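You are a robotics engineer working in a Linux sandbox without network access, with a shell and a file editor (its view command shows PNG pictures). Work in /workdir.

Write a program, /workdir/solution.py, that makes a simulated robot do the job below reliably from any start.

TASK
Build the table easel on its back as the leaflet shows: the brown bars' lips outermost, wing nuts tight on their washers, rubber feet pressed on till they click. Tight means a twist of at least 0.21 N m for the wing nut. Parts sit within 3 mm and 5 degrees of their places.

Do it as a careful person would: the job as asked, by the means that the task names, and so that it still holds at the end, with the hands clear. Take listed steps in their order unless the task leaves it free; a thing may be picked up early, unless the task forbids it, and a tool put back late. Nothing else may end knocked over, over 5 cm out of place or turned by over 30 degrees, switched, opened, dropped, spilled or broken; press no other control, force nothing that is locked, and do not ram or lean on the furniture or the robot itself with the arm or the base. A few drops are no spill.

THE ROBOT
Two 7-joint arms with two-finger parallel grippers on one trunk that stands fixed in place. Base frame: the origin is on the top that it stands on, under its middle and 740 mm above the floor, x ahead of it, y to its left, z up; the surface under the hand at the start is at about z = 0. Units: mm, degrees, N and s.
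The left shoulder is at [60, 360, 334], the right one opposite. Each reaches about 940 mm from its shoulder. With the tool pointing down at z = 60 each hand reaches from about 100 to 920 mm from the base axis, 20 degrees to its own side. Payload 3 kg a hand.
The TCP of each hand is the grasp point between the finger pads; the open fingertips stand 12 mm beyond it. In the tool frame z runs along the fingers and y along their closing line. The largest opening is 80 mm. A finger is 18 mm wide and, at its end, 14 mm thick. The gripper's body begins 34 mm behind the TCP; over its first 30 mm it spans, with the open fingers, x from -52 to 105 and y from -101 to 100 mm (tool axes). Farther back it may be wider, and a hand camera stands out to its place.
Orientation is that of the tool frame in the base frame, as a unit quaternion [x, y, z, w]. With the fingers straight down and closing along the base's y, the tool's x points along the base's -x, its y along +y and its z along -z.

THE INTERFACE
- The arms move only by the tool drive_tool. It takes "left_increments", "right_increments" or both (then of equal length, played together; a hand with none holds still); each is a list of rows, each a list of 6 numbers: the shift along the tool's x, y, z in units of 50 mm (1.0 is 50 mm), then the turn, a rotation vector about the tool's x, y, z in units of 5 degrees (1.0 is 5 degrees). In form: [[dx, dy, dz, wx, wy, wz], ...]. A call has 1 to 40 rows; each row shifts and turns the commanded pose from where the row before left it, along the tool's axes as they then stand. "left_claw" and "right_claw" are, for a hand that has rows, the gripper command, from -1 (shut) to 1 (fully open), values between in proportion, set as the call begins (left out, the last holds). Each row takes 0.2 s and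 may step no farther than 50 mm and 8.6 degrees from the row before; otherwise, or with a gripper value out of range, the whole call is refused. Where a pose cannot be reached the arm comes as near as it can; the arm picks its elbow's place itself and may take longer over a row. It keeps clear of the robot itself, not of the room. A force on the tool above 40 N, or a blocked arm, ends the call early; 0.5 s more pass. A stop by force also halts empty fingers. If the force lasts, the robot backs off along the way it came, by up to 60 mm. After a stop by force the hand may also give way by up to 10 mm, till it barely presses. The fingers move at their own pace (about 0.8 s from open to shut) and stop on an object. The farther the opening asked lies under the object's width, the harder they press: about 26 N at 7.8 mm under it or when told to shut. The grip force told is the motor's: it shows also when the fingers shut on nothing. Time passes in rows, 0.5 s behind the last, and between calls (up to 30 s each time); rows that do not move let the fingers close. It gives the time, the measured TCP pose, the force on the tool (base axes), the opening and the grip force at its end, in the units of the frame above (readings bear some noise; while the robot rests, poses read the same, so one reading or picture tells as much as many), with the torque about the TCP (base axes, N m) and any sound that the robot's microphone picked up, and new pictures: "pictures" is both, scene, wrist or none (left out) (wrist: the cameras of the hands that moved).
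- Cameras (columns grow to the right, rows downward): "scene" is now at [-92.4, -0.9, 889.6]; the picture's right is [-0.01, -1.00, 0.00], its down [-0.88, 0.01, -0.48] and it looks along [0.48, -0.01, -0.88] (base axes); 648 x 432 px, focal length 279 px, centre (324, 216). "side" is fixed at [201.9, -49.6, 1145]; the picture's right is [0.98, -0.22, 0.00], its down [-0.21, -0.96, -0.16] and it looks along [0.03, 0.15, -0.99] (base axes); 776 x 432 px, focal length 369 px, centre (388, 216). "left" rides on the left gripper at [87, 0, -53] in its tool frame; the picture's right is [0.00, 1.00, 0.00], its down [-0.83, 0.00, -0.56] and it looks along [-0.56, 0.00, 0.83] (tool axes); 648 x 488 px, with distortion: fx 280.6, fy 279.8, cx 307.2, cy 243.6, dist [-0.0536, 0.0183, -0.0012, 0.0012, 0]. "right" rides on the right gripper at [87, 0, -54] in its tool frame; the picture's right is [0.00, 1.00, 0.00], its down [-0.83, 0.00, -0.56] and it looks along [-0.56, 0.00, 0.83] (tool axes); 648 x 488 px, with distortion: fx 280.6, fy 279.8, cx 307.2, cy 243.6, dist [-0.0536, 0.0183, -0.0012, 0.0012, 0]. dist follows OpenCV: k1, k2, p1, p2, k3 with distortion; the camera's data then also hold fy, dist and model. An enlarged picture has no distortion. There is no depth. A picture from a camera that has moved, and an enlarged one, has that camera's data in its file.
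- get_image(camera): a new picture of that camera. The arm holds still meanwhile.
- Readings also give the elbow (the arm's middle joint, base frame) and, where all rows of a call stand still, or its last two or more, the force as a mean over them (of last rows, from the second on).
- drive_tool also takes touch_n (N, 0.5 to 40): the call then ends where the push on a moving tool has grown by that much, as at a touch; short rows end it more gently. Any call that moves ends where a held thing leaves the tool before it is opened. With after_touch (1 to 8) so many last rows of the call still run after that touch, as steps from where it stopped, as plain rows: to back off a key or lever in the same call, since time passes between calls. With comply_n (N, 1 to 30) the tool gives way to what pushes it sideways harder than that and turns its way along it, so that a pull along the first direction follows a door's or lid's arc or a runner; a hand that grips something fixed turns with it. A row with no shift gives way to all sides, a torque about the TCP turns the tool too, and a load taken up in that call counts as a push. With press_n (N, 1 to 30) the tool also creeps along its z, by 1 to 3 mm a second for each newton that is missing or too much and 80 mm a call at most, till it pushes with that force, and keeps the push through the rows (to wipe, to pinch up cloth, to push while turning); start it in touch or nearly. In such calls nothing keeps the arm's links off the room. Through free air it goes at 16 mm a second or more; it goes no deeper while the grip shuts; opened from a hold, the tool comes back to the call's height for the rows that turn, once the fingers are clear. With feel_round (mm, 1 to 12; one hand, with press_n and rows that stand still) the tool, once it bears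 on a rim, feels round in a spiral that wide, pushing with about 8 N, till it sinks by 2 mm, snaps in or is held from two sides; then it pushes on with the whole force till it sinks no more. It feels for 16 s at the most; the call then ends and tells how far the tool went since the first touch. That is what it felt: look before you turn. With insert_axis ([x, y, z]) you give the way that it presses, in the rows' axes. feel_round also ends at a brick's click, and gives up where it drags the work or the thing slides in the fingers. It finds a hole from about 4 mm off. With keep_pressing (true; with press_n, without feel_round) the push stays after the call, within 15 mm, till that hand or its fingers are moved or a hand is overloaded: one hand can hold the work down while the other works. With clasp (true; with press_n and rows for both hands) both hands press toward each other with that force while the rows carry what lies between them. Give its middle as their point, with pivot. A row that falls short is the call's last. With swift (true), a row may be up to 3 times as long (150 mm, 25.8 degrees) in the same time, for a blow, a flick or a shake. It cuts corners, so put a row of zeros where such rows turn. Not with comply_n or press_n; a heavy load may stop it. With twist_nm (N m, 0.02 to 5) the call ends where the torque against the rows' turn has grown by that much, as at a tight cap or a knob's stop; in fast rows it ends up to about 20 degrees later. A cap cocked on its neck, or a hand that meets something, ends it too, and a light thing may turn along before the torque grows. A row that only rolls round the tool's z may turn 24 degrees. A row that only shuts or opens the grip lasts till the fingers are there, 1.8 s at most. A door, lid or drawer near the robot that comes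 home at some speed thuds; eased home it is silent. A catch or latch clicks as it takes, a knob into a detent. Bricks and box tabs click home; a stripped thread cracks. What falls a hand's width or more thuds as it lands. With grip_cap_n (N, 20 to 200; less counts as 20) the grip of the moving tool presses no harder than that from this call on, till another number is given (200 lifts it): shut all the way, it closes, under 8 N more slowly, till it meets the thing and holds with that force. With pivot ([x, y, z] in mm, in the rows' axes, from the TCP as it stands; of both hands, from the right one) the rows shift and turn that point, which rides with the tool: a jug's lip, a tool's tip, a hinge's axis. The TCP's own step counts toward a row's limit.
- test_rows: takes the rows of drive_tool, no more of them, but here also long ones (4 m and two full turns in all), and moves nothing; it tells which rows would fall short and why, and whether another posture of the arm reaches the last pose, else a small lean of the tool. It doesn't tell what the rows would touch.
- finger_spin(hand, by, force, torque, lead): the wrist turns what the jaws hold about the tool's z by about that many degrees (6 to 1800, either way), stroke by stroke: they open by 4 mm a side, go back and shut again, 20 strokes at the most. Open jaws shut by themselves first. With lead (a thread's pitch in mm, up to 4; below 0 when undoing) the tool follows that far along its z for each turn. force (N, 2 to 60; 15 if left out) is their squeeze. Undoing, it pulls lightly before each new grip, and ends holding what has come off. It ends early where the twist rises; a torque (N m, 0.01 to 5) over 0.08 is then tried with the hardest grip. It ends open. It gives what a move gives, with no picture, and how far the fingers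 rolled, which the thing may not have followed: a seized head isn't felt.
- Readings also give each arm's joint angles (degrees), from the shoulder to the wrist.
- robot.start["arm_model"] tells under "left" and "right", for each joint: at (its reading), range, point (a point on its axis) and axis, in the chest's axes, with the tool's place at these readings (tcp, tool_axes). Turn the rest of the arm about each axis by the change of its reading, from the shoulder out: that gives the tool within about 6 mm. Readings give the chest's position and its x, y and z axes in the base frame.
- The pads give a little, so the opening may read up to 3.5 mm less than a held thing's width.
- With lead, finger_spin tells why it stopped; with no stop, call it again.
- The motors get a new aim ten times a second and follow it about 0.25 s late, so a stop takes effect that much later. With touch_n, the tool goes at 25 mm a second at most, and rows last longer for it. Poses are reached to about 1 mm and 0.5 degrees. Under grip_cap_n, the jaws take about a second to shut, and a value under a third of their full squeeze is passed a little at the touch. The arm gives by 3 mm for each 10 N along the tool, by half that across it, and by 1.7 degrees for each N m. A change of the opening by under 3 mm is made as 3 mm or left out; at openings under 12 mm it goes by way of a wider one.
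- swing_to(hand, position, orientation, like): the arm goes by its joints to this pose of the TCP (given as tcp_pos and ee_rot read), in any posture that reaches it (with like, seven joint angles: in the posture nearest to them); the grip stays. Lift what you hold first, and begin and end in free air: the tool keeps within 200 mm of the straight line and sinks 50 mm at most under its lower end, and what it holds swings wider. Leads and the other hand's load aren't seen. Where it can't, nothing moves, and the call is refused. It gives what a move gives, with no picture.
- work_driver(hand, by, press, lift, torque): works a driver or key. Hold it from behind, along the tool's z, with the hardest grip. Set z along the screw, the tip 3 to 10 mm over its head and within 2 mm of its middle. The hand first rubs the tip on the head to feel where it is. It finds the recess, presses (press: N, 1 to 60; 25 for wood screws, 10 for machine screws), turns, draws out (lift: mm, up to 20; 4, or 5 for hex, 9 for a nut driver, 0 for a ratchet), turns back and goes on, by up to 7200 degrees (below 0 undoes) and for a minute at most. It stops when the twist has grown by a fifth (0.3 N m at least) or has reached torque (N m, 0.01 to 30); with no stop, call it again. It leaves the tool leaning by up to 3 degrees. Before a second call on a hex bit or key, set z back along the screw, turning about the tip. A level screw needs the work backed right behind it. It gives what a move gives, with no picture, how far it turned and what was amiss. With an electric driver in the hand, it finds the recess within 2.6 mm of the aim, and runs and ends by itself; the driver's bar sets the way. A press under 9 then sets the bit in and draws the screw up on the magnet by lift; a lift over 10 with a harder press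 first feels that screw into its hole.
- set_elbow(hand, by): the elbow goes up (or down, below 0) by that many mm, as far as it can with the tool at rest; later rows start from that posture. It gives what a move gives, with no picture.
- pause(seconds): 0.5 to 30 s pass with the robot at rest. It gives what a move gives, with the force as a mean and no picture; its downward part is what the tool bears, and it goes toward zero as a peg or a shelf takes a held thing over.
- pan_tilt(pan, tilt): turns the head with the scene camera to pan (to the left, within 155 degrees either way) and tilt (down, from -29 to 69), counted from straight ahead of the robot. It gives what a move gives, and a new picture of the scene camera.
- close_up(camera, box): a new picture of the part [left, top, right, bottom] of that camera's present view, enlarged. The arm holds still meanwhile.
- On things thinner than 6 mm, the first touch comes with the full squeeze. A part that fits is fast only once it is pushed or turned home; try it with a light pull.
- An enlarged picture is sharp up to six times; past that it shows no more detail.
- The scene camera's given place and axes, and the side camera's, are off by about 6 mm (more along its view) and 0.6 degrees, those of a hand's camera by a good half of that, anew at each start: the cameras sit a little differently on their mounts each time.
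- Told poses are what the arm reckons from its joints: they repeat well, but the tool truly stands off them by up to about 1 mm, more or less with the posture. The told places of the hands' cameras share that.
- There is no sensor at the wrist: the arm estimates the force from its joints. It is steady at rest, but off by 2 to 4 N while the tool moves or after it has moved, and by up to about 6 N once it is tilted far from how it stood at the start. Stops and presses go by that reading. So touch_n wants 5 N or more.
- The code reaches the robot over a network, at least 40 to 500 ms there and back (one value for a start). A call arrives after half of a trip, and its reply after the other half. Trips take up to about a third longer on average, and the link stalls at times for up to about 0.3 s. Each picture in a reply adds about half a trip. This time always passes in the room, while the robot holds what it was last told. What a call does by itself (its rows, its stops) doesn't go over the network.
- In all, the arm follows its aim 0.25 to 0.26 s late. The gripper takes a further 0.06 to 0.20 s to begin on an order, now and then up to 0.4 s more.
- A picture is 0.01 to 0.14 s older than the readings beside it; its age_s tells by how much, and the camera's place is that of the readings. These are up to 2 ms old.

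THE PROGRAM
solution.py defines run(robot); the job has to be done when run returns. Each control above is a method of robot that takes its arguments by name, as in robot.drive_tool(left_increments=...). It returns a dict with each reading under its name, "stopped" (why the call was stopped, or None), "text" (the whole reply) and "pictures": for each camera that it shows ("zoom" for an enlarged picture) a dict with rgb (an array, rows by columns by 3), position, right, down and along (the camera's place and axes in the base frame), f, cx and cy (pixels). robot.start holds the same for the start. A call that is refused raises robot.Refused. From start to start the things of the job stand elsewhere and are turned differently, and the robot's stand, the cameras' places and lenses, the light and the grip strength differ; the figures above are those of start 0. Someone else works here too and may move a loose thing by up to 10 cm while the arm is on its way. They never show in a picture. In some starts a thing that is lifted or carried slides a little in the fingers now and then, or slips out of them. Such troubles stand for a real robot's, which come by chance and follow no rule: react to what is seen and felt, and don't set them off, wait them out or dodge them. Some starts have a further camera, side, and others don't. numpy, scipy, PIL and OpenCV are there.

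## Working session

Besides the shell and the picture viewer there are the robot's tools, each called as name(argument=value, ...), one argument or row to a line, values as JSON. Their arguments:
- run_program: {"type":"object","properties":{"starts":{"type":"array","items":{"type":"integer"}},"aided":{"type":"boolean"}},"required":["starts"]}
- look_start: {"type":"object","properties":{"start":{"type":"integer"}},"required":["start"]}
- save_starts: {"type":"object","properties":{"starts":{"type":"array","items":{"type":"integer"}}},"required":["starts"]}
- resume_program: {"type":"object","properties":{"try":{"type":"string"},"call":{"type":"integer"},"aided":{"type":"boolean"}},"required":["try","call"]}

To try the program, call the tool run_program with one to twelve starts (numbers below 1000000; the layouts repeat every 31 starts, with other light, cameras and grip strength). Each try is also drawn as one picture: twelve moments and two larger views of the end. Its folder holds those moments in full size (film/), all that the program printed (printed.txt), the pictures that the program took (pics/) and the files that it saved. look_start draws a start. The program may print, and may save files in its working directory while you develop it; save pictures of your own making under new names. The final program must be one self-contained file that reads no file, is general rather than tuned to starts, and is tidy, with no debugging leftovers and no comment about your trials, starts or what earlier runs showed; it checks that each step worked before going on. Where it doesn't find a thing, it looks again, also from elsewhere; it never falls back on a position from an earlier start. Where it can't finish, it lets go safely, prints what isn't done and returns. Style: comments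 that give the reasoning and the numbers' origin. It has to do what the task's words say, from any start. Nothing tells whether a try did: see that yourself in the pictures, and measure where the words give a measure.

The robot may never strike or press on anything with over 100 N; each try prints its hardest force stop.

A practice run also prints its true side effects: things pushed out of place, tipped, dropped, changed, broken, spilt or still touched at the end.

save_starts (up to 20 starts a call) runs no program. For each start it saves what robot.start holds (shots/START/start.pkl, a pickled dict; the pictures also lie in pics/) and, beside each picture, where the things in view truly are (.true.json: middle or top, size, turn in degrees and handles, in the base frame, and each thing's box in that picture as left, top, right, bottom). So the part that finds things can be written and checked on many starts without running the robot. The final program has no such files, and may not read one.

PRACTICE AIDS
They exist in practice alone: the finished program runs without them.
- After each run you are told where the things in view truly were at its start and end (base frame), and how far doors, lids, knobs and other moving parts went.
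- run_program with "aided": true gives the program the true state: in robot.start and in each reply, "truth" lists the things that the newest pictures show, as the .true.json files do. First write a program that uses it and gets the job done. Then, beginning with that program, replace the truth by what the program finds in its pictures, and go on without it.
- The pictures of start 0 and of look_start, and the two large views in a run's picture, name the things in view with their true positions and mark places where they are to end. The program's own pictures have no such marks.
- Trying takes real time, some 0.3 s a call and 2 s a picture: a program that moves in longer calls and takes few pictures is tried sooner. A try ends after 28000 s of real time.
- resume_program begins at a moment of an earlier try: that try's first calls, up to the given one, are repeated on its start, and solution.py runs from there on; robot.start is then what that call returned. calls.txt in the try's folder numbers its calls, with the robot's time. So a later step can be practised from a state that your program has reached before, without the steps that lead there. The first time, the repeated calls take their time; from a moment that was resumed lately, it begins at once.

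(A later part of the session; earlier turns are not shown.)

```bash
cd /workdir && cat src/d_view.py src/e_space.py
```

```text
# ---------------------------------------------------------------- pictures

def ramp(value, low, high):
    return np.clip((value - low) / (high - low), 0, 1)


def disc(radius):
    return cv2.getStructuringElement(cv2.MORPH_ELLIPSE, (2 * int(radius) + 1,) * 2)


def stencil(shape, outlines, grow=0):
    """A mask with the hull of each set of (row, column) points filled in."""
    mask = np.zeros(shape, np.uint8)
    for points in outlines:
        hull = cv2.convexHull((np.clip(points[:, ::-1], -1e4, 1e4) * 8).round().astype(np.int32))
        cv2.fillConvexPoly(mask, hull, 1, shift=3)
    return cv2.dilate(mask, disc(grow)) if grow else mask


def sample(image, pixels):
    grid = np.asarray(pixels, np.float32).reshape(len(pixels), -1, 2)
    found = cv2.remap(np.asarray(image, np.float32), grid, None, cv2.INTER_LINEAR, borderMode=cv2.BORDER_REPLICATE)
    return found.reshape(np.shape(pixels)[:-1] + image.shape[2:])


def tints(rgb):
    """Red and blue against green, as logarithms, so that shade does not change them."""
    log = np.log(rgb + 8.0)
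    return log[..., 0] - log[..., 1], log[..., 2] - log[..., 1], log[..., 1]


def mat_colour(rgb):
    """The tints of the green mat in this camera: the yardstick for its colour cast."""
    red, blue, light = tints(cv2.blur(rgb, (5, 5)).astype(np.float32))
    green = (red + blue < -0.15) & (red < -0.04) & (blue < 0.03)
    if green.mean() < 0.03:
        return None
    return np.array([np.median(tint[green]) for tint in (red, blue, light)])


MOUNT = shift(86.65, 0, -53) @ turn("y", -34.18) @ turn("z", 90)       # where a hand's camera is told to sit


class View:
    """An enlarged picture from a hand's camera, with the camera's pose and the hand that hides part of it."""

    def __init__(self, picture, tcp, opening, mount, mat, load):
        self.rgb = picture["rgb"][..., :3].astype(np.float32)
        self.size = np.array(self.rgb.shape[1::-1])
        # The camera's data count from a pixel's corner, OpenCV from its middle.
        self.f, self.centre = picture["f"], np.array([picture["cx"], picture["cy"]]) - 0.5
        # The camera's axes are given in more digits than the tool's; its place strays from the tool's by 1 mm.
        self.tool = shift(*tcp)
        axes = np.c_[picture["right"], picture["down"], picture["along"]]
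        self.tool[:3, :3] = Rotation.from_matrix(axes @ MOUNT[:3, :3].T).as_matrix()
        self.T, self.opening, self.mat = self.tool @ mount, opening, mat
        self.hide(load)
        self.inked = lru_cache(None)(lambda name: self.ink(cv2.GaussianBlur(self.rgb, (0, 0), 0.8), name))

    def hide(self, load):
        """Say what the hand holds, if that counts as in the way."""
        self.hiders = [carry(self.tool, solid) for solid in hand_solids(self.opening) + (load.solids if load else [])]

    def project(self, points):
        p = carry(inv(self.T), points)
        return p[..., :2] / np.maximum(p[..., 2:], 1) * self.f + self.centre

    def ground(self, pixels, z):
        """Where the rays through these pixels meet the level z."""
        slope = (np.asarray(pixels, float) - self.centre) / self.f
        rays = np.concatenate([slope, np.ones_like(slope[..., :1])], -1) @ self.T[:3, :3].T
        return self.T[:3, 3] + rays * (z - self.T[2, 3]) / np.minimum(rays[..., 2:], -1e-3)

    def inside(self, pixels, margin=2):
        return ((pixels >= margin) & (pixels <= self.size - 1 - margin)).all(-1)

    def ink(self, rgb, name):
        """How surely (0 to 1) each colour is of this kind, judged against the mat's."""
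        red, blue, light = (tint - base for tint, base in zip(tints(rgb), self.mat))
        warmth = red - blue
        if name in ("wood", "brass"):       # both have far more red than blue, but brass is yellower
            yellow = ramp(-red - blue, -0.12, 0.08)
            return ramp(warmth, 0.25, 0.45) * (yellow if name == "brass" else 1 - yellow)
        if name == "mat":
            return ramp(-red, -0.2, -0.1) * ramp(-abs(blue), -0.25, -0.15)
        if name == "board":
            return ramp(-warmth, 0.2, 0.35)
        if name == "black":
            return ramp(red, 0.06, 0.16) * ramp(-abs(warmth - 0.05), -0.32, -0.2) * ramp(-light, 0.1, 0.35)
        # Steel is neutral, and brighter than the mat unless it mirrors the hand; "grey" allows for that.
        neutral = ramp(red, 0.02, 0.12) * ramp(-abs(warmth), -0.32, -0.2)
        return neutral * (ramp(light, -0.1, 0.15) if name == "steel" else ramp(light, -0.9, -0.6))

    def paint(self, solids, grow=0):
        """The mask of these convex solids (corners in the base frame)."""
        return stencil(self.size[::-1], [self.project(corners)[:, ::-1] for corners in solids], grow)


def hidden(eye, points, faces):
    """Which points lie behind or within the convex solid with these faces, as seen from eye."""
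    at_eye = faces[:, :3] @ eye + faces[:, 3]
    rate = (points - eye) @ faces[:, :3].T
    with np.errstate(divide="ignore", invalid="ignore"):
        crossing = -at_eye / rate
    enters = np.where(rate < 0, crossing, 0).max(1)
    leaves = np.where(rate > 0, crossing, 1).min(1)
    return np.minimum(leaves, 1) > enters


def find_edges(view, shape, T, reach):
    """Look across each visible edge of the shape at T, up to reach mm either way.

    Gives the shape's points, the pixels where their edges were found, the edges' normals in the
    picture, the mm for each pixel there, and a weight from 0 to 1 for each find.
    """
    eye = carry(inv(T), view.T[:3, 3])
    sight = eye - shape.point
    front_a, front_b = (sight * shape.face_a).sum(1) > 0, (sight * shape.face_b).sum(1) > 0
    ring = shape.solid < 0
    # Besides the outline, a flat top shows against its own flanks, which get less light.
    crease = shape.brim & front_a & front_b
    keep = np.flatnonzero(np.where(ring, front_a, front_a != front_b) | crease)
    points = carry(T, shape.point[keep])
    pixels = view.project(points)
    scale = carry(inv(view.T), points)[:, 2] / view.f
    seen = view.inside(pixels, 4) & (scale > 0)
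    for index, faces in enumerate(shape.faces):
        own = (shape.solid[keep] == index) | (ring[keep] & (index == 0))
        seen &= own | ~hidden(eye, shape.point[keep], faces + (0, 0, 0, -0.15))
    for corners in view.hiders:
        seen &= ~hidden(view.T[:3, 3], points, ConvexHull(corners).equations)
    keep, points, pixels, scale = keep[seen], points[seen], pixels[seen], scale[seen]
    if len(keep) < 3:
        return shape.point[:0], pixels[:0], pixels[:0], scale[:0], scale[:0]
    along = view.project(points + 0.1 * shape.along[keep] @ T[:3, :3].T) - pixels
    along /= norm(along)[:, None] + 1e-9
    normal = along[:, ::-1] * (1, -1)
    level = (ring | shape.brim)[keep]
    outward = np.where(level[:, None], shape.face_b[keep], shape.face_a[keep] + shape.face_b[keep])
    outward = view.project(points + 0.1 * outward @ T[:3, :3].T) - pixels
    normal *= np.sign((normal * outward).sum(1) + 1e-12)[:, None]

    stride = np.maximum(reach / scale / 12, 0.6)[:, None]
    steps = np.arange(-15, 16)
    lines = pixels[:, None] + (steps * stride)[..., None] * normal[:, None]
    profile = sum(sample(view.rgb, lines + k * (stride * along)[:, None]) for k in (-1.2, 0, 1.2)) / 3
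    before, after = profile[:, :-6], profile[:, 6:]
    contrast = norm(profile[:, 4:-2] - profile[:, 2:-4]) / (norm(profile[:, 3:-3]) + 60)
    # The part's own colour should end at its edge; a hole is darker than what surrounds it.
    darker = np.log((before.sum(-1) + 30) / (after.sum(-1) + 30))
    right_way = np.full(contrast.shape, 0.5)
    for ink in set(shape.ink[keep]) - {"rim"}:
        rows = shape.ink[keep] == ink
        if ink == "hole":
            right_way[rows] = ramp(np.where(ring[keep][rows, None], darker[rows], -darker[rows]), 0, 0.3)
        elif ink == "pale":
            right_way[rows] = view.ink(before[rows], "wood") * np.maximum(ramp(darker[rows], 0, 0.3), 1 - view.ink(after[rows], "wood"))
        else:
            own = view.ink(before[rows], ink)
            ends = np.maximum(own - view.ink(after[rows], ink), 0) * ~crease[keep][rows, None]
            right_way[rows] = np.maximum(ends, own * ramp(darker[rows], 0, 0.4) * shape.brim[keep][rows, None])
    distance = abs(steps[3:-3]) * stride * scale[:, None] / np.maximum(reach, 1.5 * scale[:, None])
    merit = np.sqrt(contrast) * (0.1 + right_way) * np.exp(-distance ** 2 / 2) * (distance <= 1.01)
    rows = np.arange(len(keep))
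    best = np.clip(merit.argmax(1), 1, merit.shape[1] - 2)
    for _ in range(2):
        best = np.clip(best - 1 + contrast[rows[:, None], best[:, None] + (-1, 0, 1)].argmax(1), 1, merit.shape[1] - 2)
    low, mid, high = (contrast[rows, best + k] for k in (-1, 0, 1))
    offset = steps[3:-3][best] + np.clip((high - low) / np.maximum(2 * (2 * mid - low - high), 1e-6), -0.5, 0.5)
    weight = ramp(mid, 0.015, 0.06) * (0.1 + 0.9 * ramp(right_way[rows, best], 0, 0.5))
    return shape.point[keep], pixels + offset[:, None] * stride * normal, normal, scale, weight


ON_TABLE = np.array([30, 30, 0, 0, 0, 30.0])


def fit(view, shape, T, give=ON_TABLE, reaches=(5, 3, 1.5, 0.8), axes=np.eye(3)):
    """Move the shape from T till its edges lie on the picture's.

    give: how far it may be off along and about the axes (mm, degrees; 0 holds it).
    Gives the pose, and the share of its visible edges that were found in place.
    """
    start, change, support = T, np.zeros(6), 0.0
    pivot = shift(*T[:3, 3])
    pivot[:3, :3] = axes

    def moved(v):
        return pivot @ twist(v) @ inv(pivot) @ start

    for reach in reaches:
        points, found, normal, scale, weight = find_edges(view, shape, T, reach)
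        if len(points) < 8:
            return T, 0.0

        def miss(v):
            return ((view.project(carry(moved(v), points)) - found) * normal).sum(1) * scale

        error = miss(change)
        slope = np.stack([(miss(change + 0.01 * unit) - error) / 0.01 * size if size else 0 * error
                          for unit, size in zip(np.eye(6), give)], 1)
        now = np.divide(change, give, out=np.zeros(6), where=np.array(give) > 0)
        step = np.zeros(6)
        for width in (1.0, 0.6, 0.4, 0.4):
            # Neighbouring edge points err alike, so each counts as uncertain by 0.4 mm.
            trust = weight / (1 + ((error + slope @ step) / np.maximum(width * reach / 2, scale / 2)) ** 2) ** 2 / 0.4 ** 2
            step = -np.linalg.solve((slope.T * trust) @ slope + np.eye(6), (slope.T * trust) @ error + now)
        change = change + step * give
        T = moved(change)
        support = float(np.mean(ramp(weight, 0, 0.6) * (abs(error + slope @ step) < np.maximum(0.6, 1.1 * scale))))
    return T, support


# Straight edges of the pad at +y that its camera sees, as (one end, other end, way out of the pad), with
# y counted from the gripping face: two borders with the finger's white shell, and the pad's two ends.
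PAD_EDGES = np.array([[(8.6, 9.65, 9), (9, 9.5, -4), (0, 1, 0)], [(7, 8.1, -5.7), (-7, 8.1, -5.7), (0, 1, 0)],
                      [(7.9, 2, 10.67), (7.9, 6.5, 10.67), (0, 0, 1)], [(-8.8, 2, -5.17), (-8.8, 6, -5.25), (0, 0, -1)]])


def seat_camera(views):
    """How a hand's camera truly sits, from pictures of its own pads; and the share of their edges found."""
    def edges(view):
        lines = PAD_EDGES + np.outer((1, 1, 0), (0, view.opening / 2, 0))
        a, b, out = np.concatenate([lines, lines * (1, -1, 1)]).repeat(8, 0).transpose(1, 0, 2)
        points = a + (b - a) * np.resize(np.linspace(0, 1, 8), len(a))[:, None]
        return [carry(inv(MOUNT), p) for p in (points, points + 0.01 * (b - a), points + out)]

    def pixels(view, points):
        return points[..., :2] / points[..., 2:] * view.f + view.centre

    # First the shift that has dark within the edges and light beyond them.
    ticks = np.arange(-9, 9.1, 0.75)
    trials = np.array(list(itertools.product(ticks, ticks, 2 * ticks)))
    points, _, out = (p[::2] - trials[:, None] for p in edges(views[0]))
    light = np.log(views[0].rgb.sum(-1) + 30)
    step = sample(light, pixels(views[0], out)) - sample(light, pixels(views[0], 2 * points - out))
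    change = np.r_[trials[np.minimum(step, 0.6).mean(1).argmax()], 0, 0, 0]
    for reach in (2, 1.2, 0.8):
        finds, weights = [], []
        for view in views:
            points = edges(view)
            at, along, out = (pixels(view, carry(inv(twist(change)), p)) for p in points)
            normal = (along - at)[:, ::-1] * (1, -1) / norm(along - at)[:, None]
            normal *= np.sign((normal * (out - at)).sum(1))[:, None]
            scale = points[0][:, 2:] / view.f
            steps = np.linspace(-reach, reach, 25) / scale
            profile = sample(view.rgb, at[:, None] + steps[..., None] * normal[:, None]).sum(-1)
            rise = ndimage.gaussian_filter1d(profile, 1.2, order=1, mode="nearest")
            peak = np.maximum(rise - 0.6 * rise.max(1, keepdims=True), 1e-9)
            found = at + ((peak * steps).sum(1) / peak.sum(1))[:, None] * normal
            finds.append((view, points[0], found, normal * scale))
            weights.append(ramp(rise.max(1) * 12 / reach, 20, 60) * view.inside(at, 5))

        def misses(v):
            return np.array([((pixels(view, carry(inv(twist(v)), points)) - found) * normal).sum(1)
                             for view, points, found, normal in finds])

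        # The camera may be off by several mm but only 0.25 degrees; an edge point is sure to 0.25 mm.
        change = least_squares(lambda v: np.r_[(misses(v) * weights).ravel() / 0.25, v / (9, 9, 9, 0.25, 0.25, 0.25)],
                               change, loss="soft_l1").x
    return MOUNT @ twist(change), float(np.mean((abs(misses(change)) < 0.25) & (np.array(weights) > 0.3)))


def slide(image, inside, beside, blind=0):
    """Where the mask inside best covers the image's ink while the mask beside stays off it: score, cell.

    A blind cell counts as a fair match on both sides, so that what is seen decides.
    """
    within, around = image * (1 - blind) + 0.6 * blind, image * (1 - blind) + 0.05 * blind
    kernel = np.dstack([inside / max(inside.sum(), 1), beside / -max(float(beside.sum()), 1)])
    scores = cv2.matchTemplate(np.dstack([within, around]).astype(np.float32), kernel.astype(np.float32), cv2.TM_CCORR)
    return float(scores.max()), np.array(np.unravel_index(scores.argmax(), scores.shape))


def spot(view, shape, poses, reach):
    """Slide the shape's outline, in each pose, up to reach mm over the table. Gives (score, pose) for each."""
    level = carry(poses[0], shape.corners)[:, 2].mean()
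    shadows = np.array([view.ground(view.project(carry(T, shape.corners)), level)[:, :2] for T in poses])
    low, high = shadows.min((0, 1)), shadows.max((0, 1))
    cell = max((high - low).max() / 80, reach / 100)
    size, spare = ((high - low) / cell).astype(int) + 10, int(reach / cell)
    grid = np.dstack([*np.indices(size + 2 * spare) - 5 - spare, np.zeros(size + 2 * spare)]) * cell + (*low, level)
    pixels = view.project(grid)
    width = (int(np.clip(np.median(norm(pixels[1:] - pixels[:-1])), 1, 15)),) * 2
    image = sample(cv2.blur(view.inked(shape.colour), width), pixels)
    blind = (~view.inside(pixels) | (sample(view.paint(view.hiders), pixels) > 0)).astype(np.float32)
    if shape.colour == "wood":      # an end may lie under the robot's white plinth or behind a leaflet
        blind = np.maximum(blind, sample(cv2.blur(view.inked("steel"), width), pixels))
    found = []
    for T, shadow in zip(poses, shadows):
        inside = stencil(size, np.split((shadow - low) / cell + 5, np.cumsum([len(s) for s in shape.solids])[:-1]))
        score, at = slide(image, inside, cv2.dilate(inside, disc(3)) - inside, blind)
        found.append((score, shift(*(at - spare) * cell) @ T))
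    return found


Sighting = namedtuple("Sighting", "score kind T")


def identify(view, shapes, point, reach):
    """Which of the shapes (by kind) best explains the picture near point (on what it rests on), and how it lies.

    The score is 1 for a flawless match.
    """
    best = Sighting(0, None, None)
    for kind, shape in shapes.items():
        for rest in map(shape.resting, RESTS[kind]):
            round_ = kind in ("washer", "foot") and lean(rest) % 180 < 1
            yaws = np.arange(0, 360, 360 if round_ else 3 if shape.radius > 40 else 10)
            found = spot(view, shape, [flat(*point, yaw) @ rest for yaw in yaws], reach)
            scores = np.array([score for score, _ in found])
            # Many parts have nearly the same outline end for end; their edges and holes decide.
            for index in {scores.argmax(), (scores - (abs(wrap(yaws - yaws[scores.argmax()])) < 150)).argmax()}:
                outline, T = found[index]
                if outline > max(0.35, 2 * best.score - 1):
                    size = min(shape.radius / 8, 5)
                    give = ON_TABLE * (1, 1, 1, 1, 1, not round_)
                    # A stick's long sides fit wherever it is along its length, so it is tried from three places.
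                    T, support = max((fit(view, shape, T @ shift(x), give, (size, size * 0.6, size * 0.4, 0.7))
                                      for x in ((0, -6, 6) if kind in WOOD else (0,))), key=lambda fitted: fitted[1])
                    note("   try", kind, round(lean(rest)), "%.2f %.2f" % (outline, support), level=2)  #DBG
                    best = max(best, Sighting((outline + support) / 2, kind, T), key=lambda s: s.score)
    return best


def clues(view, known):
    """Blobs of a part's colour on the mat or the board, other than these solids: (ink, mask), largest first."""
    masked = view.paint(known, 3) | view.paint(view.hiders, 4)
    ground = np.maximum(view.inked("mat"), view.inked("board"))
    found = []
    for ink in ("board", "wood", "brass", "black", "steel"):
        mask = cv2.morphologyEx((view.inked(ink) > 0.5) * (1 - masked), cv2.MORPH_OPEN, disc(1))
        labels, _ = ndimage.label(mask, np.ones((3, 3)))
        for index in np.flatnonzero(np.bincount(labels.ravel())[1:] >= 14) + 1:
            blob = (labels == index).astype(np.uint8)
            around = (cv2.dilate(blob, disc(5)) > cv2.dilate(blob, disc(2))) & (masked == 0)
            if around.any() and ground[around].mean() > 0.55:
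                found.append((ink, blob))
    return sorted(found, key=lambda clue: -int(clue[1].sum()))


# ---------------------------------------------------------------- free space

MAP_CORNER, MAP_SIZE = np.array([-150, -1100]), np.array([1000, 2200])     # the table, in cells of 1 mm
MOST_AWKWARD = 7
Plan = namedtuple("Plan", "hand poses path cost")       # path lists the postures on the way through the poses


def skin(x0, x1, y0, y1, z0, z1, step):
    """Points all over a box."""
    ticks = [np.linspace(a, b, int(np.ceil((b - a) / step)) + 1) for a, b in ((x0, x1), (y0, y1), (z0, z1))]
    points = np.stack(np.meshgrid(*ticks), -1).reshape(-1, 3)
    return points[((points == (x0, y0, z0)) | (points == (x1, y1, z1))).any(1)]


@lru_cache(None)
def hand_points(opening):
    """Points on the fingers, the hand's body, the box behind it and the camera, in the tool frame."""
    points = [skin(-20, 20, -102, 102, -90, -33, 11), skin(-53, -20, -26, 26, -80, -44, 12),
              skin(66, 91, -23, 23, -80, -48, 12), skin(91, 105, -23, 23, -85, -66, 12)]
    for side in (1, -1):
        inner = opening / 2
        finger = [skin(-9, 9, inner, inner + 14, -6, 12, 4.7), skin(-10, 10, inner + 8, inner + 20, -21, -13, 8),
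                  skin(-11, 11, inner + 10, inner + 27, -33, -22, 8)]
        points += [part * (1, side, 1) for part in finger]
    return np.vstack(points)


def parked(hand):
    """Where an idle hand waits: high, and out on its own side."""
    side = 1 if hand == "left" else -1
    return down((330, 590 * side, 400), 180 + 40 * side, 20)


@lru_cache(None)
def parked_posture(hand):
    q = solve_arm(hand, parked(hand))
    return q[awkwardness(q).argmin()]


class Space:
    """The room as the arms must respect it: a map of heights for what is low, faces for what is tall.

    Under a map of heights a hand that is clear somewhere is clear all the way up from there, so
    hands come and go straight up and down.
    """

    def __init__(self, heights=None, tall=()):
        self.heights = np.zeros(MAP_SIZE, np.uint8) if heights is None else heights
        self.tall = list(tall)

    def plus(self, solids, margin=1):
        heights = self.heights.copy()
        for corners in solids:
            cells = corners[:, :2] - MAP_CORNER
            low = np.clip(cells.min(0) - margin - 2, 0, MAP_SIZE - 1).astype(int)
            high = np.clip(cells.max(0) + margin + 3, low + 1, MAP_SIZE).astype(int)
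            top = np.uint8(np.clip(np.ceil(corners[:, 2].max()), 0, 255))
            window = heights[low[0]:high[0], low[1]:high[1]]
            np.maximum(window, stencil(window.shape, [cells - low], margin) * top, out=window)
        return Space(heights, self.tall)

    def height(self, points):
        cells = np.clip((points[..., :2] - MAP_CORNER + 0.5).astype(int), 0, MAP_SIZE - 1)
        return self.heights[cells[..., 0], cells[..., 1]]

    def off_tall(self, points):
        """How far, at least, each point is from all tall things."""
        apart = np.full(points.shape[:-1], 1e3)
        for faces in self.tall:
            apart = np.minimum(apart, (points @ faces[:, :3].T + faces[:, 3]).max(-1))
        return apart

    def headroom(self, poses, points, margin=10):
        """For each pose, how high these points of it stand over what is under them; -1000 by a tall thing."""
        poses = np.reshape(poses, (-1, 4, 4))
        placed = points @ poses[:, :3, :3].transpose(0, 2, 1) + poses[:, None, :3, 3]
        room = (placed[..., 2] - self.height(placed)).min(1)
        return np.where(self.off_tall(placed).min(1) > margin, room, -1e3)

    def admits(self, hand, q, beside=None, slack=0, apart=40):
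        """Which postures keep the arm off itself, the other arm (in the posture beside) and the room.

        The gaps are those from which on the robot's own guard lets an arm pass, less slack.
        """
        q = np.atleast_2d(q)
        balls, radii = arm_balls(link_frames(hand, q)), BALL_AT[:, 3]
        other = arm_balls(link_frames(OTHER[hand], parked_posture(OTHER[hand]) if beside is None else beside))
        root, moving, outer, links = BALL_LINK < 2, BALL_LINK > 1, BALL_LINK > 3, (BALL_LINK > 1) & (BALL_LINK < 7)
        return (((q >= RANGE[:, 0]) & (q <= RANGE[:, 1])).all(1)
                & (gap(balls[:, outer], radii[outer], balls[:, root], radii[root]) > 15 - slack)
                & (gap(balls[:, moving], radii[moving], FIXED[:, :3], FIXED[:, 3]) > 12 - slack)
                & (gap(balls[:, moving], radii[moving], other, radii) > apart - slack)
                & ((self.off_tall(balls[:, links]) - radii[links]).min(1) > 12 - slack)
                & ((balls[:, links, 2] - radii[links] - self.height(balls[:, links])).min(1) > 15 - slack))

    def postures(self, hand, T, beside=None):
        """Up to five admitted postures that reach T, plainest first and no two alike."""
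        q = solve_arm(hand, T)
        cost = awkwardness(q)
        q = q[cost.argsort()][:(cost < MOST_AWKWARD).sum()]
        unlike = []
        while len(q) and len(unlike) < 14:
            unlike.append(q[0])
            q = q[abs(q - q[0]).max(1) > 11]
        return np.array(unlike)[self.admits(hand, unlike, beside)][:5] if unlike else q

    def takes(self, tool, opening):
        """Whether there is room for a hand."""
        return self.headroom(tool, hand_points(round(opening)))[0] > -0.1

    def plan(self, hand, poses, key=-1, beside=None):
        """A plan for rows through these poses, with the posture chosen at poses[key]; or None."""
        key %= len(poses)
        best = None
        for start in self.postures(hand, poses[key], beside):
            if best and best.cost < awkwardness(start) + 0.7:
                break
            path = np.vstack([glide(hand, start, poses[:key][::-1])[::-1], glide(hand, start, poses[key + 1:])])
            cost = awkwardness(path).max()
            if cost < (best.cost if best else MOST_AWKWARD) and self.admits(hand, path, beside).all():
                best = Plan(hand, list(poses), path, cost)
        return best
```

```bash
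cd /workdir && cat src/f_move.py src/g_bench.py
```

```text
# ---------------------------------------------------------------- moving and looking

CRUISE = 12         # headroom for a hand and its load on the way
LOW = 76            # at this height they clear every loose part, wherever it may have been moved to
CHANCE = np.random.default_rng(0)


def joint_line(a, b, step):
    """Postures on the straight way from a to b, b included, no farther apart than step."""
    return np.linspace(a, b, int(abs(b - a).max() / step) + 2)[1:]


class Link:
    """The robot, with its newest readings."""

    def __init__(self, robot):
        self.robot, self.reading, self.still = robot, robot.start, True
        self.arms = {hand: Arm(self, hand) for hand in HANDS}

    def call(self, control, **arguments):
        try:
            self.reading = getattr(self.robot, control)(**arguments)
        except self.robot.Refused as refusal:
            raise Trouble(f"the robot refused {control}") from refusal
        self.still = control == "pause"
        return self.reading

    def settle(self):
        """An arm creeps on by about 1 mm after its move's reply; wait that out before measuring."""
        if not self.still:
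            self.call("pause", seconds=0.6)


class Arm:
    """One arm. Rows go on from the pose last commanded, so that pose is kept here as aim."""

    def __init__(self, link, hand):
        self.link, self.hand = link, hand
        self.aim = self.pose
        self.load = None            # the Part that it carries, with its pose in the tool frame
        self.anchored = False       # whether it holds the easel for the other hand
        self.lens = link.reading["pictures"][hand]
        self.mount = MOUNT          # where its camera sits
        self.mat = None             # the mat's colour in that camera

    @property
    def other(self):
        return self.link.arms[OTHER[self.hand]]

    def read(self, name):
        return np.array(self.link.reading[f"{self.hand}_{name}"], float)

    @property
    def pose(self):
        T = shift(*self.read("tcp_pos"))
        T[:3, :3] = Rotation.from_quat(self.read("ee_rot")).as_matrix()
        return T

    @property
    def q(self):
        return SIGN[self.hand] * self.read("joint angles") + ZERO[self.hand]

    @property
    def opening(self):
        return float(self.read("opening"))

    def go(self, *poses, step=35, angle=8, opening=None, rest=0, **options):
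        """Rows through these poses, then rest rows that stand still. Gives why they ended early, if they did."""
        aims = [self.aim]
        for T in poses:
            aims += between(aims[-1], T, step, angle)
        aims += aims[-1:] * rest
        if opening is not None:
            options[f"{self.hand}_claw"] = opening / 40 - 1
        for first in range(0, len(aims) - 1, 40):
            part = aims[first:first + 41]
            rows = np.array([untwist(inv(A) @ B) for A, B in zip(part, part[1:])])
            options[f"{self.hand}_increments"] = (rows / (50, 50, 50, 5, 5, 5)).round(7).tolist()
            reply = self.link.call("drive_tool", **options)
            self.aim, self.link.still = part[-1], rest > 1
            if self.judge(reply, part[-1][:3, 3] - part[0][:3, 3]):
                return reply["stopped"]
        return None

    def judge(self, reply, way=None):
        """Keep aim true after a call, and raise Trouble if it ended in a way that wasn't asked for."""
        why, short = reply["stopped"] or "", "out of reach" in reply["text"]
        if "on the row's line" in why and norm(way) > 0.1:
            way = way / norm(way)
            self.aim = shift(*way * (way @ (self.pose - self.aim)[:3, 3])) @ self.aim
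        elif why or short:
            self.aim = self.pose
        if self.load is not None and ("left the tool" in why or self.opening < 1):
            self.load = None
            raise Trouble("a part slipped out of the fingers", self.pose[:3, 3])
        if short or "blocked" in why or "passed its limit" in why:
            raise Trouble(f"the {self.hand} arm fell short or met something")
        return bool(why)

    def resync(self):
        """In free air the tool keeps within 0.8 mm and 0.4 degrees of its aim; any more is an error of aim."""
        miss = untwist(inv(self.aim) @ self.pose)
        if norm(miss[:3]) > 1.2 or norm(miss[3:]) > 0.6:
            self.aim = self.pose

    def grip(self, opening):
        self.go(rest=1, opening=opening)

    def rise(self, by, **options):
        self.go(raised(self.aim, by), **options)

    def sink(self, T, force=6, step=4):
        """Go to T gently; tells whether a touch ended the move."""
        return self.go(T, step=step, touch_n=force) is not None

    def centre(self, T, way=(0, 0, 1)):
        """Go to T and work off the 0.7 mm by which the joints' friction leaves the tool beside a line along way."""
        self.go(T, step=12, rest=2)
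        for _ in range(4):
            miss = np.cross(way, np.cross((T - self.pose)[:3, 3], way))
            if norm(miss) < 0.35:
                break
            self.go(shift(*0.6 * miss) @ self.aim, rest=2)

    def feel_in(self, way, force=8):
        """Let the robot feel for a hole that the load has just missed, pressing along this way."""
        self.go(rest=3, feel_round=5, press_n=force, insert_axis=(self.aim[:3, :3].T @ way).tolist())
        self.aim = self.pose

    def let_go(self, room=14):
        self.load, self.anchored = None, False
        self.grip(min(self.opening + room, 80))

    def swing(self, q):
        """Go to a posture by the joints, in stages so short that the robot has no cause to leave the straight way."""
        for stage in joint_line(self.q, q, 40):
            T = link_frames(self.hand, stage)[0, 7]
            try:
                reply = self.link.call(
                    "swing_to", hand=self.hand, position=T[:3, 3].tolist(),
                    orientation=Rotation.from_matrix(T[:3, :3]).as_quat().tolist(),
                    like=((stage - ZERO[self.hand]) * SIGN[self.hand]).tolist())
            except Trouble:
                return False
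            self.aim = T
            self.judge(reply)
        return True

    def clear(self, space, path, headroom):
        """Whether the arm, its hand and its load are clear in all these postures."""
        if not space.admits(self.hand, path, self.other.q, 4).all():
            return False
        poses, points = link_frames(self.hand, path)[:, 7], hand_points(10 * int(np.ceil(self.opening / 10)))
        if self.load is not None:
            cloud = carry(self.load.T, self.load.shape.cloud[::1 + len(self.load.shape.cloud) // 200])
            points = np.vstack([points, cloud])
            if headroom > 0:
                robot = np.vstack([FIXED, np.c_[arm_balls(link_frames(self.other.hand, self.other.q))[0], BALL_AT[:, 3]]])
                placed = np.array([carry(T, cloud[::2]) for T in poses])
                apart = [gap(p, np.zeros(p.shape[1]), robot[:, :3], robot[:, 3]).min() for p in (placed, placed[:1], placed[-1:])]
                if apart[0] < min(10, min(apart[1:]) - 2):      # a part may well have lain against a plinth
                    return False
        return space.headroom(poses, points, 5).min() > headroom

    def can_follow(self, space, q, plan):
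        path = glide(self.hand, q, plan.poses[1:])
        return space.admits(self.hand, path, self.other.q).all() and awkwardness(path).max() < plan.cost + 1

    def by_rows(self, space, plan):
        """Poses for a low way up, across and down to the plan's first pose, if rows can get there."""
        start, goal = self.aim, plan.poses[0]
        arc = link_frames(self.hand, np.linspace(self.q, plan.path[0], 9)[1:-1])[:, 7]
        line = arc.copy()
        line[:, :3, 3] = np.linspace(start[:3, 3], goal[:3, 3], 9)[1:-1]
        ways = ([[]] if norm(untwist(inv(start) @ goal)[3:]) < 150 else []) + [line, arc]
        for level, way in itertools.product((LOW, 105, 160, 240, 330, 400), ways):
            across = [at_least(T, level) for T in (*way, goal)]
            up = glide(self.hand, self.q, [at_least(start, level)])
            over = glide(self.hand, up[-1], across)
            if awkwardness(over).max() < max(plan.cost, awkwardness(self.q)) + 3 and self.clear(space, over, CRUISE):
                last = glide(self.hand, over[-1], [goal])
                if self.clear(space, np.vstack([up, last]), -99) and self.can_follow(space, last[-1], plan):
                    poses = [at_least(start, level)] + across + [goal]
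                    return [B for A, B in zip([start] + poses, poses) if abs(A - B).max() > 1e-6]
        return None

    def by_joints(self, space, goal, direct):
        """Postures that lead to the posture goal, with up to two drawn at random on the way; or None."""
        def link(a, b):
            path = joint_line(a, b, 3)
            high = link_frames(self.hand, path)[:, 7, 2, 3].min() > LOW - 10
            return high and (len(path) < 3 or self.clear(space, path[1:-1], CRUISE - 4))

        start = self.q
        if direct and link(start, goal):
            return [goal]
        from_start, to_goal = [], []
        for spread in np.linspace(10, 45, 400):
            via = start + CHANCE.random() * (goal - start) + CHANCE.normal(0, spread, 7)
            if awkwardness(via) > 12 or not self.clear(space, via[None], CRUISE):
                continue
            leaves, arrives = link(start, via), link(via, goal)
            if leaves and arrives:
                return [via, goal]
            for first, second in [(via, end) for end in to_goal[-6:] if leaves] + [(end, via) for end in from_start[-6:] if arrives]:
                if link(first, second):
                    return [first, second, goal]
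            if leaves:
                from_start.append(via)
            if arrives:
                to_goal.append(via)
        return None

    def travel(self, space, plan):
        """Bring the tool to the plan's first pose, in a posture from which the rest of it can follow."""
        if not self.other.anchored:
            self.other.make_way(space, plan)
        if not self.try_travel(space, plan):
            if not self.other.anchored:
                self.other.park(space)
            if not self.try_travel(space, plan) and not (self.ease(space) and self.try_travel(space, plan)):
                raise Trouble(f"the {self.hand} arm found no way")

    def ease(self, space):
        """Get out of a cramped or stretched posture, toward a reach of 400 mm. Tells whether there was room to."""
        out = (self.aim[:3, 3] - SHOULDER[self.hand]) * (1, 1, 0)
        T = shift(*out / norm(out) * np.clip(400 - norm(out), -60, 60)) @ at_least(self.aim, LOW + 30)
        if not space.takes(raised(T, -CRUISE), 80):
            return False
        with suppress(Trouble):     # as far as it gets will do
            self.go(T, step=15)
        return True

    def try_travel(self, space, plan):
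        poses = self.by_rows(space, plan)
        if poses is not None:
            self.go(*poses)
            self.resync()
            return True
        for direct in (True, False, False):     # the robot's own planner turns down about one way in fifty
            postures = self.by_joints(space, plan.path[0], direct)
            if postures is None:
                break
            if all(self.swing(q) for q in postures):
                return True
        return False

    def park(self, space):
        plan = Plan(self.hand, [parked(self.hand)], parked_posture(self.hand)[None], 0.5)
        if norm((self.aim - plan.poses[0])[:3, 3]) < 5 or self.try_travel(space, plan):
            return
        if not (self.ease(space) and self.try_travel(space, plan)):
            raise Trouble(f"the {self.hand} arm could not draw back")

    def make_way(self, space, plan):
        """Park, unless this arm is well away from the other's plan."""
        theirs = np.vstack([np.linspace(self.other.q, plan.path[0], 6), plan.path])
        if arms_apart(plan.hand, theirs, self.q) < 170:
            self.park(space)

    def look(self, point=None, radius=None):
        """A picture of the ball of that radius round point, enlarged up to six times; or the whole view."""
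        self.link.settle()
        size = np.array(self.lens["rgb"].shape[1::-1])
        half, centre = size[0] / 2, size / 2
        if point is not None:
            x, y, z = carry(inv(self.pose @ self.mount), point)
            z = max(z, 20)
            slope = np.array([x, y]) / z
            # A ball looks larger off the lens's axis, and the lens draws it in by 4 % at 45 degrees.
            half = np.clip(self.lens["f"] * radius / z * np.hypot(1, norm(slope)) * 4 / 3, size[0] / 12, half)
            centre = (self.lens["cx"], self.lens["cy"]) + self.lens["f"] * slope * (1 - 0.04 * min(slope @ slope, 1.5))
        half = half * size / size[0]
        centre = np.clip(centre, half, size - half)
        reply = self.link.robot.close_up(camera=self.hand, box=[int(v) for v in np.r_[centre - half, centre + half].round()])
        return View(reply["pictures"]["zoom"], self.read("tcp_pos"), self.opening, self.mount, self.mat, self.load)

    def calibrate(self):
        """Find how the camera sits, from the pads open and nearly shut. Tells whether they were seen well."""
        views = []
        for opening in (80, 24):
            self.go(rest=4, opening=opening)
            views.append(self.look(carry(self.pose, (0, 0, 3)), 45))
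        mount, share = seat_camera(views)
        note("calibrate", self.hand, untwist(inv(MOUNT) @ mount), share)  #DBG
        if share > 0.7:
            self.mount = mount
        return share > 0.7


# ---------------------------------------------------------------- what lies where

# Each hand surveys from 400 mm up, over the leaflets, at these y. Tilted by 27 degrees, its camera
# sees the table from the robot's plinths to the wall.
STATIONS = {"left": (560, 330, 100), "right": (-130, -360, -590, -800)}
# True parts score 0.7 to 0.95, less where they lean on something; a black paint pan scores up to 0.72 as a foot.
LIKELY, SURE = 0.55, 0.76


def station(y, x=380):
    return down((x, y, 400), 180, 27)


def chart(views, known):
    """The lasting obstacles, and the mask of the table, from where the mat is seen or not seen."""
    cell = 4
    grid = np.dstack([*np.indices(MAP_SIZE // cell), np.zeros(MAP_SIZE // cell)]) * cell + (*MAP_CORNER + cell / 2, 0)
    mat = np.zeros(grid.shape[:2], np.uint8)
    for view in views:
        pixels = view.project(grid)
        green = cv2.erode(view.inked("mat") * (1 - view.paint(view.hiders, 4)), disc(1))
        mat |= (sample(green, pixels) > 0.5) & view.inside(pixels)
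    labels, _ = ndimage.label(cv2.morphologyEx(mat, cv2.MORPH_OPEN, disc(4)))
    wide = np.isin(labels, 1 + np.flatnonzero(np.bincount(labels.ravel())[1:] > 1500))
    table = stencil(mat.shape, [np.argwhere(wide)])
    far, left = grid[table > 0].max(0)[:2]
    tall = [np.array([(-1, 0, 0, far - 15)]), np.array([(0, -1, 0, left)])]     # the walls, with their switches

    def cells(solids):
        return [(corners[:, :2] - MAP_CORNER) / cell - 0.5 for corners in solids]

    # A leaflet is a rectangle without mat that has mat before it and beside it.
    covered, size = 1 - mat, np.array([120, 150])
    origin = shift(*MAP_CORNER + (35 * cell, 75 * cell))
    for _ in range(3):
        found = []
        for yaw in range(-30, 31, 2):
            T = origin @ turn("z", yaw)
            inside = stencil(size, cells([carry(T, TENT)]))
            beside = stencil(size, cells([carry(T, block(-14, 90, -224, 224, 0, 0))])) > inside
            score, at = slide(np.pad(covered, ((0, 0), (0, 75)), constant_values=1), inside, beside)
            found.append((score, shift(*at * cell) @ T))
        score, T = max(found, key=lambda find: find[0])
        note("tent", round(score, 2), T[:2, 3], heading(T[:, 0]))  #DBG
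        if score < 0.68:
            break
        tall.append(ConvexHull(carry(T, TENT)).equations)
        covered[stencil(mat.shape, cells([carry(T, TENT)]), 3) > 0] = 0
    # Whatever else hides the mat is taken to be about as high as it is wide.
    clutter = covered & cv2.erode(table, disc(2)) & ~stencil(mat.shape, cells(known), 4)
    heights = np.zeros(mat.shape, np.uint8)
    for radius, height in ((0, 22), (4, 60), (7, 150), (23, 255)):
        heights[cv2.dilate(cv2.erode(clutter, disc(radius)), disc(1.4 * radius + 1)) > 0] = height
    return Space(heights.repeat(cell, 0).repeat(cell, 1), tall), table.repeat(cell, 0).repeat(cell, 1)


class Part:
    def __init__(self, kind, shape, T, score=1.0):
        self.kind, self.shape, self.T, self.score = kind, shape, T, score

    def at(self, T):
        return Part(self.kind, self.shape, T, self.score)

    @property
    def middle(self):
        return carry(self.T, self.shape.middle)

    @property
    def solids(self):
        return self.shape.at(self.T)


class Bench:
    """What is known of the table: the lasting obstacles and the loose parts."""

    def __init__(self, link):
        self.arms = link.arms
        self.parts = []
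        self.shapes = dict(SHAPES)      # the frame's grows as the easel is built
        self.table, self.board_way = None, np.zeros(2)
        # Till the first survey, anything ahead may be as tall as a leaflet.
        self.room = Space().plus([np.array(block(350, 850, -1100, 1100, 0, 255))])

    def of_kind(self, kind):
        return [part for part in self.parts if part.kind == kind]

    def solids(self, without=()):
        return [solid for part in self.parts if part not in without for solid in part.solids]

    def space(self, *without):
        return self.room.plus(self.solids(without))

    def on_table(self, points):
        cells = np.clip((points[:, :2] - MAP_CORNER).astype(int), 0, MAP_SIZE - 1)
        return self.table[cells[:, 0], cells[:, 1]].all()

    def support(self, view, point, kind):
        """Where a small part that shows at this point rests: on its perch, on the board or on the mat."""
        def at(level):
            return view.ground(view.project(point), level + SHAPES[kind].middle[2]) - (0, 0, SHAPES[kind].middle[2])

        if kind not in ("washer", "nut", "foot"):
            return np.r_[point[:2], 0]
        for board in self.of_kind("board"):
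            if kind == "washer" and norm(carry(board.T, PERCHES) - at(PERCH_TOP)).min() < 10:
                return at(PERCH_TOP)
            if (abs(carry(inv(board.T), at(BOARD_TOP))[:2]) < (100, 70)).all():
                return at(BOARD_TOP)
        return at(0)

    def take_down(self, view, seen):
        """The Part for a sighting."""
        T = seen.T
        if seen.kind == "board":
            # The board's outline is the same end for end; the washers show on which side the perches are.
            def washers(T):
                spots = carry(T, PERCHES[:, None] + [(6, 0, 1.6), (-6, 0, 1.6)])
                return sample(view.inked("grey"), view.project(spots)).sum() + 0.3 * T[:2, 0] @ self.board_way
            T = max((T, T @ turn("z", 180)), key=washers)
            self.board_way = T[:2, 0]
        elif seen.kind == "washer":
            T = flat(*T[:3, 3], heading(self.board_way))
        return Part(seen.kind, self.shapes[seen.kind], T, seen.score)

    def scan(self, arm, within=260):
        """Take in the whole view, and look closely at each unknown blob within that far to the side."""
        view, tried = arm.look(), []
        if arm.mat is None:
            arm.mat = view.mat = mat_colour(view.rgb)
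            if arm.mat is None:
                return None
        for _ in range(40):
            for ink, blob in clues(view, self.solids(self.of_kind("board"))):
                outline = view.ground(np.argwhere(blob)[:, ::-1], 10)
                centre, radius = cv2.minEnclosingCircle(outline[:, :2].astype(np.float32))
                shapes = {kind: shape for kind, shape in self.shapes.items() if kind in RESTS and shape.colour == ink.replace("steel", "grey")
                          and 0.5 * shape.radius < radius < (2.2 if kind in WOOD else 1.9) * shape.radius
                          and not (kind in ("frame", "board") and self.of_kind(kind))}
                if shapes and abs(centre[1] - view.T[1, 3]) < within and all(norm(np.subtract(centre, c)) > 3 for c in tried):
                    break
            else:
                break
            tried.append(centre)
            point = self.support(view, (*centre, 10), next(iter(shapes)))
            close = arm.look(point + (0, 0, 8), radius + 15)
            tag(close, "clue", kinds=list(shapes), point=point, reach=8 + radius / 2)  #DBG
            seen = identify(close, shapes, point, 8 + radius / 2)
            note("clue", ink, point, round(radius), seen.kind, round(seen.score, 2), level=1 if seen.score > 0.5 else 2)  #DBG
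            if seen.score > LIKELY:
                part = self.take_down(close, seen)
                if all(norm(other.middle - part.middle) > 10 or other.shape.colour != part.shape.colour for other in self.parts):
                    self.parts.append(part)
        return view

    def survey(self):
        """Look over the whole table afresh."""
        space, views = self.space(), []
        self.parts = []
        for arm in self.arms.values():
            arm.go(at_least(arm.aim, 400))
        for hand, arm in self.arms.items():
            for y in STATIONS[hand]:
                arm.travel(space, space.plan(hand, [station(y)]))
                if arm.mount is MOUNT:
                    arm.calibrate()
                view = self.scan(arm)
                if view is not None:
                    views.append(view)
                    tag(view, "station")  #DBG
                    ahead = view.project([(x, y - 130, 0) for x in range(200, 500, 20)])
                    if hand == "right" and sample(view.inked("mat"), ahead[None]).max() < 0.5:
                        break       # the table ends before the next station
        self.room, self.table = chart(views, self.solids())

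    def search(self, point):
        """Look again at everything within about 200 mm of this point, from above it."""
        space = self.space()
        poses = [down((x, point[1], z), 180, 27) for z in (260, 330, 400) for x in (point[0] + 60, 380)]
        plans = (space.plan(hand, [T]) for T in poses for hand in sorted(HANDS, key=lambda h: norm(SHOULDER[h] - point)))
        plan = next(filter(None, plans), None)
        if plan:
            arm = self.arms[plan.hand]
            arm.travel(space, plan)
            arm.grip(80)
            self.parts = [part for part in self.parts if norm((part.middle - point)[:2]) > 150]
            self.scan(arm, 400)

    def locate(self, arm, part, view=None):
        """Measure again where a part lies. Raises Trouble if the plans made for it are void."""
        before, view = part.at(part.T), view or arm.look(part.middle, part.shape.radius + 15)
        seen = Sighting(0, None, None)
        if part.kind == "frame":
            T, support = fit(view, part.shape, part.T, np.array([10, 10, 0, 0, 0, 3.0]))
            seen = Sighting(0.4 + support / 2, "frame", T)
        if seen.score < 0.68:
            point = self.support(view, part.middle, part.kind)
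            seen = identify(view, {part.kind: part.shape}, point, 15)
        tag(view, "locate", kind=part.kind, T0=part.T, T1=seen.T, score=seen.score, count=len(part.shape.solids))  #DBG
        note("locate", part.kind, "%.2f" % seen.score, *([] if seen.T is None else [carry(seen.T, part.shape.middle) - part.middle, round(lean(seen.T))]))  #DBG
        if seen.score < (SURE if part.kind == "foot" else LIKELY):
            self.parts.remove(part)
            raise Trouble(f"the {part.kind} was not where it had been", part.middle)
        part.T, part.score = self.take_down(view, seen).T, seen.score
        if norm(part.middle - before.middle) > 15 or abs(lean(part.T) - lean(before.T)) > 20:
            raise Trouble(f"the {part.kind} had been moved")
```

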